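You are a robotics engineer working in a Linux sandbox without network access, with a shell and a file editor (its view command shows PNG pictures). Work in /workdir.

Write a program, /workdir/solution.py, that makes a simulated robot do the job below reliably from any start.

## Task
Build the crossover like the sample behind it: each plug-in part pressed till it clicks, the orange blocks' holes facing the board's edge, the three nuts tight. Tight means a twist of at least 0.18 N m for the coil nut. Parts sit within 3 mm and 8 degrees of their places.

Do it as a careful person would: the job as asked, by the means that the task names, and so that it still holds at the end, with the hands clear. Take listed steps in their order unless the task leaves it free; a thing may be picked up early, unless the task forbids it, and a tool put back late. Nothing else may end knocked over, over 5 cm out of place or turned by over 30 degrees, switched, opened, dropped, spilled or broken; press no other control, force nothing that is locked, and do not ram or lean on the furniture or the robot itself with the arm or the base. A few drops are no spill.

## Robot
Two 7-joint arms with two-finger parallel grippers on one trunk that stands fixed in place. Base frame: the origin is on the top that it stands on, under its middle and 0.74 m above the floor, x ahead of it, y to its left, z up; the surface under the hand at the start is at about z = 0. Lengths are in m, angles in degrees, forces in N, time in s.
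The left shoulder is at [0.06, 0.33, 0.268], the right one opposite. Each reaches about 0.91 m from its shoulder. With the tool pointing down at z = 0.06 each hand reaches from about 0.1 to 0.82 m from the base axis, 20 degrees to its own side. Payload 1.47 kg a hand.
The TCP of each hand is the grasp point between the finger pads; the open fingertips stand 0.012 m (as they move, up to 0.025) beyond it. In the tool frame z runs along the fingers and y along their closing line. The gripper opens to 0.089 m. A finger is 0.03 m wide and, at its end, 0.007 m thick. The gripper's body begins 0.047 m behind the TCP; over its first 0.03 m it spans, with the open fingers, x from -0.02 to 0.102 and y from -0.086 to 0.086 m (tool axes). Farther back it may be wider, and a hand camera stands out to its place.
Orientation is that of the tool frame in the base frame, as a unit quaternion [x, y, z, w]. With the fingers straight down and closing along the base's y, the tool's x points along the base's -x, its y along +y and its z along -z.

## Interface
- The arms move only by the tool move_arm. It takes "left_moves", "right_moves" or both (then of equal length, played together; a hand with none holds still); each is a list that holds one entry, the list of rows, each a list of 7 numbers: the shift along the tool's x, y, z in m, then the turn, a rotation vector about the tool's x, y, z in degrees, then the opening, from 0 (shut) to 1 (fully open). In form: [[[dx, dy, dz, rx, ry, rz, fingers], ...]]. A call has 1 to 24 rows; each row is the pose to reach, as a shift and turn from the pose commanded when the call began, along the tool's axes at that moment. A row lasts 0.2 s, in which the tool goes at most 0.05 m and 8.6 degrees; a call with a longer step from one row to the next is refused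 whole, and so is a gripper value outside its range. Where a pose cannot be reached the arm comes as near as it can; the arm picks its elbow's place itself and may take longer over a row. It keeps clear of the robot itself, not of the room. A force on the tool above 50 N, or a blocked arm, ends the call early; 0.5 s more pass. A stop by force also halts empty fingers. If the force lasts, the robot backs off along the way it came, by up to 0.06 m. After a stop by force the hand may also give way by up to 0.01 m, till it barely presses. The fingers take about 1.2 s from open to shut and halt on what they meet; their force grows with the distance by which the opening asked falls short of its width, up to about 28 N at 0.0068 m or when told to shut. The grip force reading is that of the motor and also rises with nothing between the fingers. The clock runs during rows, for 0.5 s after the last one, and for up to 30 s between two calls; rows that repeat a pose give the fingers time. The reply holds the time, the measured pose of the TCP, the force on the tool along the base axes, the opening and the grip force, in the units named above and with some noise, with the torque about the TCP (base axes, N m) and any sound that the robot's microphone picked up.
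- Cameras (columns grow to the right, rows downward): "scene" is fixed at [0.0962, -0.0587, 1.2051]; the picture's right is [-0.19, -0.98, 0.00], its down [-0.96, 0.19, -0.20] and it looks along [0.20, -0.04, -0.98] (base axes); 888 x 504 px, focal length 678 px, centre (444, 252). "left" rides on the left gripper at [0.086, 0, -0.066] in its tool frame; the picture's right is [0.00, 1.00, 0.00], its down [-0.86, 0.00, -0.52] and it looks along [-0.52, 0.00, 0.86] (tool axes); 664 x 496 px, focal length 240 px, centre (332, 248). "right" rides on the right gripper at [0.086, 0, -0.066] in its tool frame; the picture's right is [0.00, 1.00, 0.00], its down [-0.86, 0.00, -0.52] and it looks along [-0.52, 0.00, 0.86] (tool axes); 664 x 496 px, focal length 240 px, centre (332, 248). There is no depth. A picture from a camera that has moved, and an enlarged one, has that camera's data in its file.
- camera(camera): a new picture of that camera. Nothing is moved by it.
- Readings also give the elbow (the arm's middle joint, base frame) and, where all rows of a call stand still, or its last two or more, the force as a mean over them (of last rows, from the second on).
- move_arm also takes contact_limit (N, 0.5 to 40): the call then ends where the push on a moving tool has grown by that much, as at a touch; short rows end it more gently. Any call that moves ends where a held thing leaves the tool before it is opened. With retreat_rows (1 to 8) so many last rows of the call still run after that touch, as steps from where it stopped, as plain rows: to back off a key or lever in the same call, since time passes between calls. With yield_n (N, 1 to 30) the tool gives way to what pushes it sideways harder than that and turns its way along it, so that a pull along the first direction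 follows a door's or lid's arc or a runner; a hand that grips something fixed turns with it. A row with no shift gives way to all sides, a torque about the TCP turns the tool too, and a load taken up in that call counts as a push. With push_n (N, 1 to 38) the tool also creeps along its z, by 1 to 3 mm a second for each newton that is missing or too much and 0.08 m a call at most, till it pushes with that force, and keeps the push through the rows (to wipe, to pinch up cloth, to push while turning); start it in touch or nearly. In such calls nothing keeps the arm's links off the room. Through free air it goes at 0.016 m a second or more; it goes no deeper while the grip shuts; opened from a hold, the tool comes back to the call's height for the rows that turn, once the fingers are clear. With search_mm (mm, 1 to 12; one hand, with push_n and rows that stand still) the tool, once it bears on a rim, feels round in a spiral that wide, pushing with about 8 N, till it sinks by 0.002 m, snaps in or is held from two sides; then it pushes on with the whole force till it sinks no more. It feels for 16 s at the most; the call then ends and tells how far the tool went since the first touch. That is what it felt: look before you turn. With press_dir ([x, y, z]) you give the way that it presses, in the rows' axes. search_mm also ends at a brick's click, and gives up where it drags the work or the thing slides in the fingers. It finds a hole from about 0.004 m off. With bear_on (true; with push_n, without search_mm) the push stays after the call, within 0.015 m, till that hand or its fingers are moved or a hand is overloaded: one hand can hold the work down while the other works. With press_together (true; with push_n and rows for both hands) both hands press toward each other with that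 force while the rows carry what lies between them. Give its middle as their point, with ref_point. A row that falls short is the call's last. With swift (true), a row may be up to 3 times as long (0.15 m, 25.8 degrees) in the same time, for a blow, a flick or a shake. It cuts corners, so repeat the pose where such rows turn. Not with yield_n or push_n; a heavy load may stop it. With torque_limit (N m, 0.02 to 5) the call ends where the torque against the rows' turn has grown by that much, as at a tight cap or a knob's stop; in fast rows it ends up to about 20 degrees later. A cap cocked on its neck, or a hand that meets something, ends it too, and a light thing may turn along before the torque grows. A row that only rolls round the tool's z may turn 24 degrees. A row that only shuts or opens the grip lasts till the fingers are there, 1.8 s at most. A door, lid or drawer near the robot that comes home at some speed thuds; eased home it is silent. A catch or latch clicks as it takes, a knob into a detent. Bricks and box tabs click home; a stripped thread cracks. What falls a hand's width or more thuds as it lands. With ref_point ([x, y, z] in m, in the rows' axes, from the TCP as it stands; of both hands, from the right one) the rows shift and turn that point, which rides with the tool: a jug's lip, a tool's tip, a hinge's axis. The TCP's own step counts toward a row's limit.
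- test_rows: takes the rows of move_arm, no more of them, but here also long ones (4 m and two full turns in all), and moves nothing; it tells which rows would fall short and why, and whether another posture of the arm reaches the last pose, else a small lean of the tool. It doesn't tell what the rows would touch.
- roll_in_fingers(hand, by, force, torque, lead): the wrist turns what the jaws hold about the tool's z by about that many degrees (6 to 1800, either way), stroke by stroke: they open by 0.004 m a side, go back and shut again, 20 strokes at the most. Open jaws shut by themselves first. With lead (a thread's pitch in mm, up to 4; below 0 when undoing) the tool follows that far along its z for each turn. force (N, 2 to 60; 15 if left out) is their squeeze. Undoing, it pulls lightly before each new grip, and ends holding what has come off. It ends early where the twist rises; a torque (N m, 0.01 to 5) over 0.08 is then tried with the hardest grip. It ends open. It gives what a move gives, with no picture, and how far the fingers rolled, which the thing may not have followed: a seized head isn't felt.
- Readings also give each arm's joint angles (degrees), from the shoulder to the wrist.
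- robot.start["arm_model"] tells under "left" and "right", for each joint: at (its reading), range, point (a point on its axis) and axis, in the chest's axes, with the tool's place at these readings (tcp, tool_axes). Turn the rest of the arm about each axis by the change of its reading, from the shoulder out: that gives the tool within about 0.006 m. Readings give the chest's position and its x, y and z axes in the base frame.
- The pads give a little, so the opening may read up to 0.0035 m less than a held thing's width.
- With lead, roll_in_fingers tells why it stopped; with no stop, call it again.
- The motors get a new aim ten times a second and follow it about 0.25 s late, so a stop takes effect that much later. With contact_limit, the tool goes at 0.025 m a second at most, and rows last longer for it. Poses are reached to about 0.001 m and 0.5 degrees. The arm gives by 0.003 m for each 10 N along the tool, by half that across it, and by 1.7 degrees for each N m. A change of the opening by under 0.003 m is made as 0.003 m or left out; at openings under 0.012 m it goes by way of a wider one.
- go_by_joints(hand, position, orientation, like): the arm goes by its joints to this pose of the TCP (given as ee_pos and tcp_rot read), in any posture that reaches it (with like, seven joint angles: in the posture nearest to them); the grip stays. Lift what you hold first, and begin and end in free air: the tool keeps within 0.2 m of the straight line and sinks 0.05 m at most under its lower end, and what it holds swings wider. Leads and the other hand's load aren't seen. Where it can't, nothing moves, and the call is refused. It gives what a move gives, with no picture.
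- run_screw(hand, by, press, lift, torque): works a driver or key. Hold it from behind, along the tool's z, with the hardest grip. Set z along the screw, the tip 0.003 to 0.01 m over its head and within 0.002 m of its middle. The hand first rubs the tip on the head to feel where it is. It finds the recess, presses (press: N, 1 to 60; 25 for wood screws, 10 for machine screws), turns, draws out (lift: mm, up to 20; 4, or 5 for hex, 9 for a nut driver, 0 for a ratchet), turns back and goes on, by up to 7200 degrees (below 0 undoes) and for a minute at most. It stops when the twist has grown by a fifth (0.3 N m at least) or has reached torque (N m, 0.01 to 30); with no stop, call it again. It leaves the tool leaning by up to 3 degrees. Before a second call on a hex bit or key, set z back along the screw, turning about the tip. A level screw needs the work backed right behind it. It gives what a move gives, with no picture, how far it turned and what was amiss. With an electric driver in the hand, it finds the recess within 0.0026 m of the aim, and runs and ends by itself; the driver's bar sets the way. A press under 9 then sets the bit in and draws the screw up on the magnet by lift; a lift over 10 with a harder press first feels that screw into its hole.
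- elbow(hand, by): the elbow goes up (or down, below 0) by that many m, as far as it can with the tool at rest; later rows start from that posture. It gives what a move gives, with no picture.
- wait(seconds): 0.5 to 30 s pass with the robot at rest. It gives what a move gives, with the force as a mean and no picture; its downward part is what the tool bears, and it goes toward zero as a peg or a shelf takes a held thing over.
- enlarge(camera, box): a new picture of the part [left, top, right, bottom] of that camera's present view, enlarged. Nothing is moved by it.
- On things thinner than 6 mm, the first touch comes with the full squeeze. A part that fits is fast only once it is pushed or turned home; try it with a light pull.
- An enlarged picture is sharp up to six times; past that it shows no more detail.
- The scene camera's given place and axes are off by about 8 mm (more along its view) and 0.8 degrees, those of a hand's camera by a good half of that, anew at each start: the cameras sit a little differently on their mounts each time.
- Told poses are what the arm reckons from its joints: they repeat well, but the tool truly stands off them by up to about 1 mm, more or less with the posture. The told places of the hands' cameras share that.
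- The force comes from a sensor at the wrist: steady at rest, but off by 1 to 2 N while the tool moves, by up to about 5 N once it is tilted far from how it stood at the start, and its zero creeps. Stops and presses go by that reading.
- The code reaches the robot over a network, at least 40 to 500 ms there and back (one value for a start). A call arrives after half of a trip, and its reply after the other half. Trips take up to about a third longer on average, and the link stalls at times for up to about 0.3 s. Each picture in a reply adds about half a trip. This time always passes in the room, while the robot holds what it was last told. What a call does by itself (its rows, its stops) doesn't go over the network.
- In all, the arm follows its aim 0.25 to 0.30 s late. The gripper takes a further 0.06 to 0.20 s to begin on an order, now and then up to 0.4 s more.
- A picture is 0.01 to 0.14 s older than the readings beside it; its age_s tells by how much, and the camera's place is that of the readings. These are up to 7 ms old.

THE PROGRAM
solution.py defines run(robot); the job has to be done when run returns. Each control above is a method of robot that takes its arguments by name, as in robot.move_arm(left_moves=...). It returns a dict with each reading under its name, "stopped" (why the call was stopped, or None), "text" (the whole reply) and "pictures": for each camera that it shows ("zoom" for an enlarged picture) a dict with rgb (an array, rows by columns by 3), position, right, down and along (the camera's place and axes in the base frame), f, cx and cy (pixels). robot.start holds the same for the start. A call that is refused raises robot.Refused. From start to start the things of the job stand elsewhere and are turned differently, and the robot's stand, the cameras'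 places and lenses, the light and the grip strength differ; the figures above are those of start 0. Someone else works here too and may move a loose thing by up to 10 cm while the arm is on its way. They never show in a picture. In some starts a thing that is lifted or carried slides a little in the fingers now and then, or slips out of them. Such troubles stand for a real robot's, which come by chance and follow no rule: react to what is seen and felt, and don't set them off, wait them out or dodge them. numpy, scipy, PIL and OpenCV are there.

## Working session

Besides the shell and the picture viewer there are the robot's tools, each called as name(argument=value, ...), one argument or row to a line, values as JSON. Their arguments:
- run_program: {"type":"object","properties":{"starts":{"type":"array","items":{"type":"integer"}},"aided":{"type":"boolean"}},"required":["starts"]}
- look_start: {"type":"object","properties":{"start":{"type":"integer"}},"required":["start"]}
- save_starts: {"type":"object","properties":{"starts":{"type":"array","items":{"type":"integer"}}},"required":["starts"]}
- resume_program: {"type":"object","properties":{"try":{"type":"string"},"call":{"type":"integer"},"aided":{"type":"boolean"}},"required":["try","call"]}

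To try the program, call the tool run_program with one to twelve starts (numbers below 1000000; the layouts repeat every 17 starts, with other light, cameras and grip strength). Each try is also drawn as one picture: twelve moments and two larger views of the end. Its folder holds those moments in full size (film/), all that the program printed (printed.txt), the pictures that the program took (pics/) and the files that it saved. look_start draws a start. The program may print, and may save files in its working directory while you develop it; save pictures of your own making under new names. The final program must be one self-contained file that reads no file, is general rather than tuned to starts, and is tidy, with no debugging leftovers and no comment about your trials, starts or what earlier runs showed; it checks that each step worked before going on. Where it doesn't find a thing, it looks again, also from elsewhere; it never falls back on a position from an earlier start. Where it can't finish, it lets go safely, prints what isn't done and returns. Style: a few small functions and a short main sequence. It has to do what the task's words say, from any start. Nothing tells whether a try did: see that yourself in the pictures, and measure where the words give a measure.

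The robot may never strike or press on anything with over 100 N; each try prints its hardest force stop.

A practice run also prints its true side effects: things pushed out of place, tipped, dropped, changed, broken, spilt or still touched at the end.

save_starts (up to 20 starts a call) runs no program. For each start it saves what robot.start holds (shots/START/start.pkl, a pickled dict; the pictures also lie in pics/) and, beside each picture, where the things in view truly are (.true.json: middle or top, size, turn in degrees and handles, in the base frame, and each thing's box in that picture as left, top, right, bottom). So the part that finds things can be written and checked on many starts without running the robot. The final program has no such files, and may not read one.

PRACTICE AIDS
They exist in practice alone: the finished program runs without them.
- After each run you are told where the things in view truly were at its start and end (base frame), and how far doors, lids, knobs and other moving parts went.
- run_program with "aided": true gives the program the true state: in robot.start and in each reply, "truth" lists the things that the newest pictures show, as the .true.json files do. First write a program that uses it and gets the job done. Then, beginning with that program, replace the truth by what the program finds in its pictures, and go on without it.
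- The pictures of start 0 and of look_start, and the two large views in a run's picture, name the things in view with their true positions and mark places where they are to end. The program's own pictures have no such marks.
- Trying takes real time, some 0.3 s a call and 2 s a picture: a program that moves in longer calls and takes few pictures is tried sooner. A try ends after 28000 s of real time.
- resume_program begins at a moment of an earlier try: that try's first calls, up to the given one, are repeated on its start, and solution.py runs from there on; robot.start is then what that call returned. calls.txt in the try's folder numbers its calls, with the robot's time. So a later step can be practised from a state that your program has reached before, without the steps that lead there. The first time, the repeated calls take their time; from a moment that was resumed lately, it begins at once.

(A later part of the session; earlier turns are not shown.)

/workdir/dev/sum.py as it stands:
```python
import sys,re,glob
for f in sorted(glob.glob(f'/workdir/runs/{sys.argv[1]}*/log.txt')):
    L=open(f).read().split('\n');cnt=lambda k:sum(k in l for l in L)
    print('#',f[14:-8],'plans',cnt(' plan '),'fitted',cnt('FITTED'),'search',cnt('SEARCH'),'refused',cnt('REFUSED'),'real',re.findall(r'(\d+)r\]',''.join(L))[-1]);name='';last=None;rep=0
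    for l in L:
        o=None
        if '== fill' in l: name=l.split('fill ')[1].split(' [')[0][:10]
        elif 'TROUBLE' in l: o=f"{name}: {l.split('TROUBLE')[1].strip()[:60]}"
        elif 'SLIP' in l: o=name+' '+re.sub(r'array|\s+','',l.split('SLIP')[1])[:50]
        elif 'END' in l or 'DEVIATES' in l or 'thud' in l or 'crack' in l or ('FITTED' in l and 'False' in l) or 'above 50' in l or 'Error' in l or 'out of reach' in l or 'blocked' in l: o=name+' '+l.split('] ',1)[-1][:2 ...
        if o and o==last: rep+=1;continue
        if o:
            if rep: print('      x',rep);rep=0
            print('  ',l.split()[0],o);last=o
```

```bash
cd /workdir; ls runs | tail -20; python dev/sum.py 058 | grep -v DEVIATES | head -80
```

```text
056_start539
056_start540
056_start541
056_start542
056_start543
056_start544
056_start545
056_start546
056_start547
056_start548
057_start541
058_start1020
058_start1030
058_start1032
058_start1034
058_start1051
058_start1068
058_start1085
058_start1098
058_start1102
# 058_start1020 plans 14 fitted 2 search 1 refused 0 real 955
   [148 terminal b: found no way to bring the terminal block to its place
   [204 terminal b    . move_arm right 3 [  98.  -233.5   30.8] F [-0.1, 0.2, 0.0] w34.7 j7 -4 ["right hand out of reach, approached as far as the arm can: row 15 (row 15: the arm would meet the robot's body; short by 0.004 m and
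   [208 terminal b: found no way to bring the terminal block to its place
   [227 terminal b: found no free way for the arm
      x 2
   [316 terminal b    . move_arm right 3 [  99.4 -232.5   30.8] F [-0.1, 0.0, 0.1] w34.7 j7 39 ["right hand out of reach, approached as far as the arm can: row 16 (row 16: the arm would meet the robot's body; short by 0.005 m and
   [320 terminal b: found no way to bring the terminal block to its place
   [347 terminal b: found no free way for the arm
      x 7
   [588 terminal b END [('terminal block', False, 16)]
# 058_start1030 plans 9 fitted 2 search 2 refused 0 real 445
   [71 round capa: found no way to bring the round capacitor to its place
      x 1
   [220 round capa: the round capacitor slipped out
   [221 round capa go_by_joints[(([489.,-298.,93.]),0.0)]stopped(left
   [336 round capa END []
# 058_start1032 plans 6 fitted 1 search 0 refused 0 real 289
   [82 red film c: found no way to bring the red film capacitor to its place
   [105 red film c    . move_arm left 3 [  69.  -235.    30.8] F [-2.3, -1.0, 0.6] w43.2 j7 66 ["left hand out of reach, approached as far as the arm can: row 14 (row 14: the arm would meet the robot's body; short by 0.004 m and 
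   [109 red film c: found no way to bring the red film capacitor to its place
      x 1
   [209 red film c END []
# 058_start1034 plans 11 fitted 2 search 1 refused 0 real 476
   [73 power resi: found no way to bring the power resistor to its place
   [177 power resi    . move_arm right 3 [  76.2 -241.1   29.5] F [-0.3, -0.9, 1.1] w64.0 j7 -17 ["right hand out of reach, approached as far as the arm can: row 13 (row 13: the arm would meet the robot's body; short by 0.006 m a
   [181 power resi: found no way to bring the power resistor to its place
      x 2
   [245 power resi: the fingers did not get the power resistor
   [269 power resi: the power resistor is no longer there
   [382 power resi END []
# 058_start1051 plans 11 fitted 2 search 1 refused 0 real 395
   [70 power resi: found no way to bring the power resistor to its place
   [171 power resi    . move_arm right 3 [  75.2 -240.7   29.3] F [-2.1, -0.4, 0.1] w64.0 j7 -16 ["right hand out of reach, approached as far as the arm can: row 13 (row 13: the arm would meet the robot's body; short by 0.005 m a
   [175 power resi: found no way to bring the power resistor to its place
      x 1
   [206 power resi    . move_arm right 3 [  77.6 -239.6   29.8] F [-1.9, -0.6, 0.2] w63.7 j7 -17 ["right hand out of reach, approached as far as the arm can: row 15 (row 15: the arm would meet the robot's body; short by 0.004 m a
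   [210 power resi: found no way to bring the power resistor to its place
      x 1
   [307 power resi END []
# 058_start1068 plans 10 fitted 2 search 2 refused 0 real 412
   [71 power resi: found no way to bring the power resistor to its place
   [187 power resi    . move_arm right 3 [  75.2 -241.4   29.6] F [-0.5, 0.5, 0.6] w63.8 j7 -17 ["right hand out of reach, approached as far as the arm can: row 13 (row 13: the arm would meet the robot's body; short by 0.006 m an
   [191 power resi: found no way to bring the power resistor to its place
      x 2
   [316 power resi END []
# 058_start1085 plans 9 fitted 2 search 0 refused 0 real 356
   [70 power resi: found no way to bring the power resistor to its place
      x 2
   [275 power resi END []
# 058_start1098 plans 8 fitted 2 search 0 refused 0 real 390
   [70 round capa: found no way to bring the round capacitor to its place
      x 2
   [313 round capa END []
# 058_start1102 plans 11 fitted 2 search 1 refused 0 real 534
   [70 power resi: found no way to bring the power resistor to its place
      x 2
   [209 power resi: the fingers did not get the power resistor
   [240 power resi: the power resistor is no longer there
   [344 power resi: found no way to bring the power resistor to its place
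   [444 power resi END []
```

```bash
cd /workdir; cat src/g_job.py
```

```text
# ---------------------------------------------------------------- handling a part

NUT_TORQUE = 0.24
PATIENCE = 3  # the tries after which a seat waits for the next stage of the job
MOST_TRIES, MOST_STEPS = 16, 120


def lift(arm, opening):
    """Straight up, till the fingers are above all that stands on the table."""
    arm.slide(shift(z=max(HOVER + 30 - arm.tool[2, 3], 40)) @ arm.tool, opening)


def let_go(arm, opening):
    arm.cell.holding = None
    arm.grip(opening)
    lift(arm, opening)


def measure_held(cell, pick, held, loose_way):
    """The pose of a held part in the tool's frame, fitted along the fingers' closing line and one more direction."""
    tool = pick.arm.tool
    view = cell.picture(pick.arm, (tool @ held)[:3, 3])
    freedoms = np.array([[*tool[:3, 1], 0, 0, 0], [*loose_way, 0, 0, 0]])
    pose, score = fit_part(view, pick.kind, pick.arm.tool @ held, (5, 2.5, 1.2), freedoms)
    return inv(pick.arm.tool) @ pose if score > 0.3 else held


def hover(arm, opening, joints):
    arm.other.park()
    arm.grip(opening)
    arm.go(joints)


def seize(cell, pick, pose, leeway):
    """Lowers the open fingers round a part and shuts them."""
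    arm, tool = pick.arm, pose @ pick.hold
    arm.slide(tool, pick.opening, contact_limit=6)
    if arm.tool[2, 3] > tool[2, 3] + 3:
        lift(arm, pick.opening)
        raise Trouble(f"the fingers met something on their way to the {pick.kind.name}")
    arm.grip(0)
    if not max(pick.width - leeway, 9) < arm.opening < pick.width + leeway:
        let_go(arm, pick.opening)
        raise Trouble(f"the fingers did not get the {pick.kind.name}")
    cell.holding = pick


def pick_up(cell, part, pick):
    """Takes hold of a part, once a last look has shown that it is still there."""
    hover(pick.arm, pick.opening, pick.joints)
    pose, score = fit_part(cell.picture(pick.arm, part.pose[:3, 3]), part.kind, part.pose, (4, 2, 1.2))
    if score < 0.4 or apart(pose, part.pose) > 5:
        raise Trouble(f"the {part.kind.name} has moved")
    part.pose = pose
    seize(cell, pick, pose, 3.8)
    cell.parts.remove(part)


def set_down(cell, part, transfer, leeway=np.inf):
    """Lowers a held part onto the table and leaves it there, unless it bears too high up."""
    pick, arm = transfer.pick, transfer.pick.arm
    tool = shift(z=1) @ transfer.target @ pick.hold
    arm.go(transfer.joints)
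    arm.slide(tool, 0, contact_limit=5)
    if arm.tool[2, 3] > tool[2, 3] + leeway:
        cell.doubts.append(transfer.target[:2, 3])
        lift(arm, 0)
        raise Trouble(f"something lies where the {pick.kind.name} was to be set down")
    part.pose = transfer.target
    cell.parts.append(part)
    let_go(arm, pick.opening)


def drag_clear(cell, part):
    """Draws a part into the open, pressing lightly on its top; tells whether there was a way to."""
    for arm, joints, tool, pull in drags(cell, part):
        hover(arm, 0, joints)
        for _ in range(3):
            if not arm.slide(shift(z=4) @ tool, 0, step=8, contact_limit=6)["stopped"]:
                break
        arm.rows([np.zeros(6)] * 6, 0, push_n=10, press_dir=(-tool[2, :3]).tolist())
        if abs(arm.tool[2, 3] - tool[2, 3]) < 5:
            arm.slide(shift(*pull) @ arm.tool, 0, step=4)
        lift(arm, 0)
        return True
    return False


def pull_clear(cell, part):
    """Feels its way round a part from the open side and pulls it out; tells whether there was a way to."""
    for arm, joints, tool, opening, pull in pulls(cell, part):
        hover(arm, opening, joints)
        if not arm.slide(shift(*pull) @ tool, opening, contact_limit=6)["stopped"]:
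            arm.slide(tool, opening, step=3, contact_limit=3)
            short = norm((arm.tool - tool)[:3, 3]) > 3  # a shallow grip may squeeze the part in under an arm's foot
            grip = opening if short and gap_to_prisms(part.pose[:3, 3], BASES) < 50 else 0
            arm.grip(grip)
            arm.slide(shift(*pull + [0, 0, 1]) @ tool, grip, step=5)
        let_go(arm, opening)
        return True
    return False


def work_free(cell, part, seat):
    """Moves a part that cannot be gripped where it lies, by one means and the next time by the other."""
    first, second = (pull_clear, drag_clear) if seat.dragged else (drag_clear, pull_clear)
    seat.dragged = not seat.dragged
    if first(cell, part) or second(cell, part):
        cell.doubts.append((part.pose + cell.active.tool)[:2, 3] / 2)
        cell.parts.remove(part)


def rescue(cell, kind, outline):
    """Moves a part that has fallen onto the board back onto the table."""
    for part, transfer in islice(rescues(cell, kind, outline), 1):
        hover(transfer.pick.arm, transfer.pick.opening, transfer.pick.joints)
        seize(cell, transfer.pick, part.pose, 25)
        lift(transfer.pick.arm, 0)
        set_down(cell, part, transfer)
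        cell.doubts.append(part.pose[:2, 3])


def locate_seat(cell, arm, on_board, reaches):
    """The pose of a seat, from a picture of the board round it; or None."""
    if (board := cell.fit_board(cell.picture(arm), reaches)) is None:
        return None
    level = cell.board @ on_board
    return shift(*(board @ on_board - level)[:3, 3]) @ level


def enter(cell, transfer, held):
    """Lowers a held part into its socket or onto its stud till it bears; gives its pose in the tool and its seat's."""
    arm, seat = transfer.pick.arm, transfer.seat
    on_board = inv(cell.board) @ transfer.target
    arm.go(transfer.joints)
    if (target := locate_seat(cell, arm, on_board, (8, 4, 2, 1.2))) is None:
        cell.board_lost = True
        raise Trouble("the board has moved")
    held = measure_held(cell, transfer.pick, held, (0, 0, 1))
    arm.slide(shift(z=seat.entry + 6) @ target @ inv(held), 0, contact_limit=8)
    if (closer := locate_seat(cell, arm, on_board, (2.5, 1.2))) is not None:
        target = closer
    arm.slide(shift(z=seat.entry + 3) @ target @ inv(held), 0)
    step, deep_enough = (5, 8) if seat.kind in COILS else (2, seat.entry - 2.3)
    for search, doubt in ((4, 1.5 * (seat.kind is NUT)), (6, 0), (None, 0)):
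        arm.slide(shift(z=-3) @ target @ inv(held), 0, step=step, contact_limit=8)
        if cell.clicked or (arm.tool @ held)[2, 3] < target[2, 3] + deep_enough - doubt:
            return held, target
        if search:
            arm.rows([np.zeros(6)] * 3, 0, push_n=8, search_mm=search, press_dir=(-arm.tool[2, :3]).tolist())
            target[:2, 3] = (arm.tool @ held)[:2, 3]
    lift(arm, 0)
    raise Trouble(f"the {seat.kind.name} does not go into its place")


def press(cell, arm, forces):
    """Pushes down ever harder till it clicks."""
    for force in forces:
        if not cell.clicked:
            arm.slide(shift(z=-6 - force / 3) @ arm.tool, 0, step=1.2, contact_limit=force)


def press_from_above(cell, pick, target):
    """Lets go of a part in its socket and presses on its top; takes hold of it again if that brings no click."""
    arm, opening, gripping = pick.arm, pick.width + 7, pick.arm.tool
    let_go(arm, opening)
    if not cell.clicked:
        tips = target[:3, 3] + [0, 0, pick.kind.size[2] / 2 + FINGER_HALF_WIDTH]
        arm.grip(0)
        arm.slide(shift(*tips - gripping[:3, 3]) @ gripping @ shift(z=-fingertips(0)), 0, contact_limit=8)
        arm.slide(shift(z=-FINGER_HALF_WIDTH) @ arm.tool, 0, step=2, contact_limit=8)
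        press(cell, arm, (25, 35))
        lift(arm, 0)
    if not cell.clicked:
        arm.grip(opening)
        arm.slide(gripping, opening, contact_limit=8)
        arm.grip(0)
        cell.holding = pick


def click_home(cell, part, pick, target):
    """Presses a plug-in part till it clicks, or else takes it out again."""
    press(cell, pick.arm, (22, 25 if part.kind is LINK else 31))
    if not cell.clicked and part.kind is not LINK:
        press_from_above(cell, pick, target)
    if not cell.clicked:
        lift(pick.arm, 0)
        if part.kind is LINK:  # its foot looks like its other edges: try the next one
            part.pose, pick.hold = part.pose @ turn("y", 90), turn("y", -90) @ pick.hold
        raise Trouble(f"the {part.kind.name} does not click")


def free_roll(arm):
    """How far the wrist is free to roll back and ahead."""
    rolls, reach = np.arange(0, 161, 10), []
    for way in (-1, 1):
        joints = arm.joints + np.outer(way * rolls, np.eye(7)[6])
        links, hand = arm.balls(joints, 40)
        free = (arm.cell.gap(hand[:, -len(BODY_BALLS):]) > 6) & (abs(joints[:, 6]) < 160)
        free &= gap_between(hand, links[:, :-WRIST_BALLS]) > 25
        reach.append(rolls[np.r_[free[1:], False].argmin()])
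    return reach


def tighten(cell, arm, held):
    """Runs a nut down its stud, stroke by stroke, till the twist rises; tells whether it went all the way."""
    opening, turned = NUT.size[0] + 9, 0
    cell.holding = None
    arm.grip(opening)
    arm.slide(arm.tool @ shift(x=held[0, 3]), opening)
    while turned < 2 * NUT_TURNS * 360:
        back, ahead = free_roll(arm)
        back = min(back, 150 - ahead)
        if back > 0:
            arm.rows([np.eye(6)[5] * roll for roll in np.linspace(0, -back, back // 23 + 2)[1:]], opening)
        stroke = int(max(back + ahead, 10))
        text = cell.call("roll_in_fingers", hand=arm.name, by=stroke, torque=NUT_TORQUE, lead=THREAD_PITCH)["text"]
        turned += stroke
        if "nothing" in text:
            cell.fallen = [NUT] * 3
            raise Trouble("the coil nut fell off its stud")
        if "rose to the torque" in text:
            return turned > 0.7 * NUT_TURNS * 360
    return False


def fit(cell, part, transfer):
    """Puts a held part into its seat and makes it fast."""
    pick, arm, seat = transfer.pick, transfer.pick.arm, transfer.seat
    held = inv(pick.hold)
    if arm.tool[2, 0] > -0.2:  # a low camera cannot tell how far off the part stands
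        held = measure_held(cell, pick, held, np.cross(arm.tool[:3, 1], [0, 0, 1]))
    lift(arm, 0)
    held, target = enter(cell, transfer, held)
    if seat.kind not in (*COILS, NUT):
        click_home(cell, part, pick, target)
    seat.done = seat.kind is not NUT or tighten(cell, arm, held)
    seat.filled = True
    let_go(arm, max(pick.width + 7, arm.opening))


# ---------------------------------------------------------------- the job

def find_part(cell, kind):
    """The handiest loose part of a kind; looks over the bench again if none is known."""
    spots = np.array(list(product((110, 320, 520), range(-690, 691, 230)))) + cell.random.uniform(-50, 50, (21, 2))
    for spot in sorted(spots, key=lambda spot: norm(spot - cell.active.tool[:2, 3]) * cell.random.uniform(1, 2)):
        if parts := [part for part in cell.parts if part.kind is kind]:
            cell.sought = None
            return min(parts, key=lambda part: (part.tries, apart(part.pose, cell.active.tool)))
        cell.sought = kind
        sweep(cell, [spot], 300)
    cell.fallen = [kind] * 2
    raise Trouble(f"found no {kind.name}")


def advance(cell, seat):
    """Moves a part one step towards a seat: turns it upright, hands it on by way of the table, or fits it."""
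    part, cell.clicked = find_part(cell, seat.kind), False
    try:
        inspect(cell, part)
        cell.take(part)
        transfer = next_transfer(cell, part, seat) if part.tries < 4 else None
        if transfer is None:
            if seat.tries >= PATIENCE:
                work_free(cell, part, seat)
            seat.tries = max(seat.tries, PATIENCE - 1)  # first clear away what lies around it
            raise Trouble(f"found no way to bring the {seat.kind.name} to its place")
        pick_up(cell, part, transfer.pick)
        if transfer.seat:
            fit(cell, part, transfer)
        else:
            lift(transfer.pick.arm, 0)
            set_down(cell, part, transfer, 9)
        part.tries = 0
    except (Trouble, cell.robot.Refused):
        part.tries += 1
        seat.filled = seat.done = cell.clicked  # a part that slips out over its socket may snap in
        if pick := cell.holding:
            set_down(cell, part, Transfer(pick, part.pose, pick.joints))
        raise
    finally:
        cell.take(None)


def free_hands(cell):
    """Lets go of what a hand still holds, on whatever lies below it."""
    if pick := cell.holding:
        cell.holding = None
        pick.arm.slide(shift(z=-pick.arm.tool[2, 3]) @ pick.arm.tool, 0, contact_limit=4)
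        cell.doubts.append(pick.arm.tool[:2, 3])
        let_go(pick.arm, pick.opening)
    for arm in cell.arms:
        if arm.tool[2, 3] < HOVER + 20:
            lift(arm, arm.opening)


def look_again(cell):
    """Clears up what went wrong since the last step."""
    if cell.board_lost:
        find_the_board(cell)
        cell.board_lost = False
    while cell.doubts or cell.fallen:
        if cell.doubts:
            sweep(cell, [cell.doubts.pop()], 300)
        elif (outline := find_fallen(cell, kind := cell.fallen.pop())) is not None:
            rescue(cell, kind, outline)
        else:
            cell.fallen.clear()


def urgency(cell, seat):
    stage = 2 if seat.kind is NUT else seat.kind in COILS
    nearest = min((apart(part.pose, cell.active.tool) for part in cell.parts if part.kind is seat.kind), default=2000)
    return stage + (seat.tries >= PATIENCE) + (seat.tries >= 3 * PATIENCE), seat.tries, nearest


def assemble(cell):
    """Fills the seats: plug-in parts first, then the coils, then their nuts."""
    for _ in range(MOST_STEPS):
        seats = [seat for seat in cell.seats
                 if not seat.filled and seat.tries < MOST_TRIES and (not seat.needs or seat.needs.done)]
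        if not seats:
            return
        seat = min(seats, key=lambda seat: urgency(cell, seat))
        try:
            look_again(cell)
            advance(cell, seat)
        except (Trouble, cell.robot.Refused) as trouble:
            print(f"Setback: {trouble}")
            seat.tries += 1
            free_hands(cell)


def run(robot):
    cell = Cell(robot)
    try:
        survey(cell)
        assemble(cell)
        for arm in cell.arms:
            arm.park()
    except (Trouble, robot.Refused) as trouble:
        print(f"Stopped: {trouble}")
        free_hands(cell)
    for seat in cell.seats:
        if not seat.done:
            print(f"Not done: the {seat.kind.name}")
```

```bash
cd /workdir; cat src/f_plan.py
```

```text
# ---------------------------------------------------------------- planning how to move a part

HOVER, DRAG, PULL = 65, 65, 45
BENCH_MIDDLE = np.array([350, 0])
FLIP_TILT = 60  # a part taken with this tilt stands a quarter turn higher once the hand leans 30 degrees back


@dataclass(eq=False)
class Pick:
    """A way to take hold of a part."""
    arm: Arm
    kind: Kind
    hold: np.ndarray  # the tool's pose in the part's frame
    width: float
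    opening: float
    joints: np.ndarray  # hovering above it
    strain: float
    flip: bool


@dataclass(eq=False)
class Transfer:
    """A pick and where it takes the part: to a seat, or to another place on the table."""
    pick: Pick
    target: np.ndarray  # the part's pose at the end
    joints: np.ndarray  # hovering above that
    seat: Seat = None


def grip_height(kind):
    """How far above a part's foot the fingertips must stay when it is seated."""
    return 4.5 if kind in COILS or kind is NUT else RIM_HEIGHT + 2.5


def grasp(kind, pose, yaw, tilt, height, style):
    """The tool's pose for a grasp with the fingers' lowest corner at a height, and the width between them."""
    tool, lean = pointing(yaw, tilt), turn("z", yaw)[:3, 0]
    width = 2 * kind.extent(tool[:3, 1] @ pose[:3, :3])
    cos, sin = np.cos(np.radians(tilt)), np.sin(np.radians(tilt))
    near = 0 if kind.round_from_above(pose) else kind.extent(lean @ pose[:3, :3])  # where its full width begins
    beyond = {"middle": 12 * sin,
              "flip": min(12 * sin, kind.extent(-lean @ pose[:3, :3]) - FINGER_HALF_WIDTH * cos),
              "near edge": min(12 * sin, 4 - near + FINGER_HALF_WIDTH * cos)}[style]
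    tips = [*pose[:2, 3], height + FINGER_HALF_WIDTH * abs(sin)] - beyond * lean
    return shift(*tips) @ tool @ shift(z=-fingertips(width)), width


def picks(cell, kind, pose, tilts, height, style="middle", wanted=lambda arm, hold, width: True):
    """The free grasps of a part, easiest first for each tilt."""
    spacing = 30 if kind.round_from_above(pose) else 90
    yaws = facing(pose) + np.arange(0, 360, spacing)
    if style == "flip":
        flips = kind.flips_needed(pose)
        yaws = [yaw for yaw in yaws if kind.flips_needed(turn("y", -90) @ turn("z", -yaw) @ pose) < flips]
    for tilt in tilts:
        found = []
        for arm, yaw in product(cell.arms, yaws):
            tool, width = grasp(kind, pose, yaw, tilt, height, style)
            hold = inv(pose) @ tool
            if cell.gap(carry_balls(tool, hand_balls(width))) < 0 or not wanted(arm, hold, width):
                continue
            for spare in (16, 8):
                if free := arm.posture_for(tool, width + spare, 1.5, HOVER):
                    strain = free[0] + 50 * (arm is not cell.active) + 5 * (16 - spare)
                    found.append(Pick(arm, kind, hold, width, width + spare, free[1], strain, style == "flip"))
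                    break
        yield from sorted(found, key=lambda pick: pick.strain)


def open_spots(cell, start, goal):
    """Free places on the table, those on the way from start to goal first."""
    spots = np.array([(x, y, 0.0) for x in range(140, 520, 20) for y in range(-600, 600, 20)])
    bare = cv2.distanceTransform(np.uint8(cell.floor), cv2.DIST_L2, 5) * PLAN_STEP * COARSE
    room = np.minimum(cell.distance(spots), cell.mapped(bare, spots) + 10)
    cost = norm(spots - goal, axis=1) + 0.6 * norm(spots - start, axis=1) - 4 * np.minimum(room, 90)
    cost += sum(4 * np.maximum(300 - norm(spots[:, :2] - arm.shoulder[:2], axis=1), 0) for arm in cell.arms)
    cost[room < 48] = np.inf
    while np.isfinite(cost.min()):
        spot = spots[cost.argmin()]
        cost[norm(spots - spot, axis=1) < 90] = np.inf
        yield spot


def stagings(cell, pick, pose, goal):
    """Transfers that set a held part down on the table."""
    tool = pose @ pick.hold
    yaw = bearing(-tool[0, 1], tool[1, 1])
    turned = turn("y", -90 * pick.flip) @ turn("z", -yaw) @ shift(*-pose[:3, 3]) @ pose
    for spot in islice(open_spots(cell, pose[:3, 3], goal[:3, 3]), 10):
        found = []
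        for spin in turn("z", yaw + np.arange(0, 360, 45)):
            target = pick.kind.resting(*spot[:2], spin @ turned)
            if pick.kind.same_way(target, pose) and apart(target, pose) < 50:
                continue
            if free := pick.arm.posture_for(shift(z=2) @ target @ pick.hold, pick.opening, 2.5, HOVER):
                found.append((free[0], Transfer(pick, target, free[1])))
        yield from (transfer for _, transfer in sorted(found, key=lambda entry: entry[0])[:4])


def drags(cell, part):
    """(arm, joints aloft, tool, pull) for ways to set the shut fingers' edge on a part and draw it into the open."""
    foot, height = part.pose[:3, 3] * [1, 1, 0], part.pose[2, 3] + part.kind.extent(part.pose[2, :3])
    room = cell.distance(foot + COMPASS_TURNS[:, None, :3, 0] * np.linspace(DRAG / 2, DRAG + 15, 4)[:, None])
    inward = (BENCH_MIDDLE - foot[:2]) / norm(BENCH_MIDDLE - foot[:2])
    merit = np.minimum(room, 45).sum(1) + 60 * COMPASS @ inward + cell.random.normal(0, 5, len(COMPASS))
    ways = [COMPASS_TURNS[i] for i in np.argsort(-merit) if room[i].min() > 18][:6]
    freest = max(carry(part.pose, part.kind.corners) * [1, 1, 0], key=cell.distance) - foot
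    for most_twist, share, way in product((EASY_TWIST, np.inf), (-0.4, 0, 0.3, 0.55, 0.7), ways):
        pull, arms = DRAG * way[:3, 0], sorted(cell.arms, key=lambda arm: norm(arm.shoulder - foot))
        for lean, aside, arm, yaw in product((46, 30), (0, 20, -20), arms, (90, -90)):
            edge = shift(*foot + share * freest) @ shift(z=height) @ way @ turn("z", aside) @ turn("y", lean)
            tool = edge @ shift(x=-FINGER_THICKNESS) @ pointing(yaw, 0) @ shift(z=-fingertips(0))
            path = np.array([shift(*gone * pull - [0, 0, 2]) @ tool for gone in np.linspace(0, 1, 7)])
            near = cell.gap(carry_balls(path, hand_balls(0))).min() > 2.5 and arm.posture_for(tool, 0, 2.5)
            far = near and arm.posture_for(path[-1], 0, 2.5, HOVER)
            if far and twist(far[1]) < most_twist and abs(far[1] - near[1])[3:].max() < 50:
                yield arm, far[1], tool, pull


def pulls(cell, part):
    """(arm, joints aloft, tool, opening, pull) for ways to come in level on a part that lies against something."""
    spot, yaws = part.pose[:3, 3] * [1, 1, 0], np.arange(0, 360, 5)
    outward = yaws[cell.distance(spot + PULL * turn("z", yaws)[:, :3, 0]).argmax()]
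    square = (facing(part.pose) - outward + 45) % 90 - 45
    for aside, tilt, spare in product((square, 0, 15, -15, 35, -35), (-20, -35, 45), (16, 8)):
        pull = PULL * turn("z", outward + aside)[:3, 0]
        tool, width = grasp(part.kind, part.pose, outward + aside + 180 * (tilt < 0), tilt, 1.5, "middle")
        if cell.gap(carry_balls(tool, np.array(BODY_BALLS))) > 2:
            postures = {arm: arm.posture_for(shift(*pull) @ tool, width + spare, 1.5, HOVER) for arm in cell.arms}
            for arm in sorted(filter(postures.get, postures), key=lambda arm: postures[arm][0]):
                yield arm, postures[arm][1], tool, width + spare, pull


def rescues(cell, kind, outline):
    """(stand-in part, transfer) for ways to lift a fallen part, of which only the outline is known, off the board."""
    (x, y), _, angle = cv2.minAreaRect(np.float32(outline))
    for heights in ((2, BOARD_TOP + 2, BOARD_TOP + RIM_HEIGHT + 1), (24, 34, 44)):
        for spin, height in product((0, 25, -25, 45), heights):
            pose = shift(x, y, height + 6) @ turn("z", angle + spin)
            box = Kind(kind.name, kind.colour, (*np.ptp(outline @ pose[:2, :2], axis=0), 12), HALF_TURN)
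            for pick in picks(cell, box, pose, (0, 25, -25), height):
                yield from ((Part(box, pose, np.inf), transfer) for transfer in stagings(cell, pick, pose, pose))


class Planner:
    """Searches for chains of transfers that bring a kind of part to a seat, with the arm twisted so far at most."""

    def __init__(self, cell, seat, most_twist):
        self.cell, self.seat, self.kind, self.most_twist = cell, seat, seat.kind, most_twist
        self.goal, self.known = cell.board @ seat.pose, {}

    def easy(self, moves):
        return (move for move in moves if twist(move.joints) < self.most_twist)

    def at_seat(self, arm, hold, width):
        """(strain, joints, the part's pose) for the easiest way to have a part, so held, in the seat; or None."""
        ways = []
        for target in self.goal @ self.kind.alike:
            tool = target @ hold
            key = (arm, *np.rint(12 * tool[:3, :3]).ravel())
                self.known[key] = tool[2, 2] < 0 and arm.posture_for(tool, width + 7, 1, HOVER, any_wrist=True)
            if self.known[key] and twist(self.known[key][1]) < self.most_twist:
                ways.append((*self.known[key], target))
        return min(ways, key=lambda way: way[0], default=None)

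    def fittings(self, pose):
        """Transfers that take an upright part to the seat, easiest first; a nut needs the hand straight above it."""
        for tilts in [(0,)] + [(25, -25)] * (self.kind is not NUT):
            grasps = self.easy(picks(self.cell, self.kind, pose, tilts, grip_height(self.kind), wanted=self.at_seat))
            ways = [(pick, *self.at_seat(pick.arm, pick.hold, pick.width)) for pick in grasps]
            for pick, _, joints, target in sorted(ways, key=lambda way: way[0].strain + way[1]):
                yield Transfer(pick, target, joints, self.seat)

    def transfers(self, pose, stops):
        """The first transfers of chains with so many stops on the table, one for each pick."""
        if stops == 0:
            yield from self.fittings(pose)
            return
        flips = self.kind.flips_needed(pose)
        styles = [([FLIP_TILT], 1.5, "flip", None)] * (flips > 0)
        if stops > flips:
            styles += [((0, 20, -20, 40, -30, 60), 2, "middle", 4), ((45, 60), 1.5, "near edge", 2)]
        for *style, most in styles:
            for pick in islice(self.easy(picks(self.cell, self.kind, pose, *style)), most):
                places = islice(self.easy(stagings(self.cell, pick, pose, self.goal)), 16 if stops == 1 else 8)
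                yield from islice((each for each in places if next(self.transfers(each.target, stops - 1), None)), 1)


def next_transfer(cell, part, seat):
    """The best next move for a part, or a less good one for each time that it went wrong; or None."""
    flips = part.kind.flips_needed(part.pose)
    planners = [Planner(cell, seat, most_twist) for most_twist in (EASY_TWIST, np.inf)]
    searches = (planner.transfers(part.pose, flips + extra) for planner in planners for extra in (0, 1))
    options = list(islice(chain.from_iterable(searches), 1 + part.tries))
    return options[part.tries % len(options)] if options else None
```

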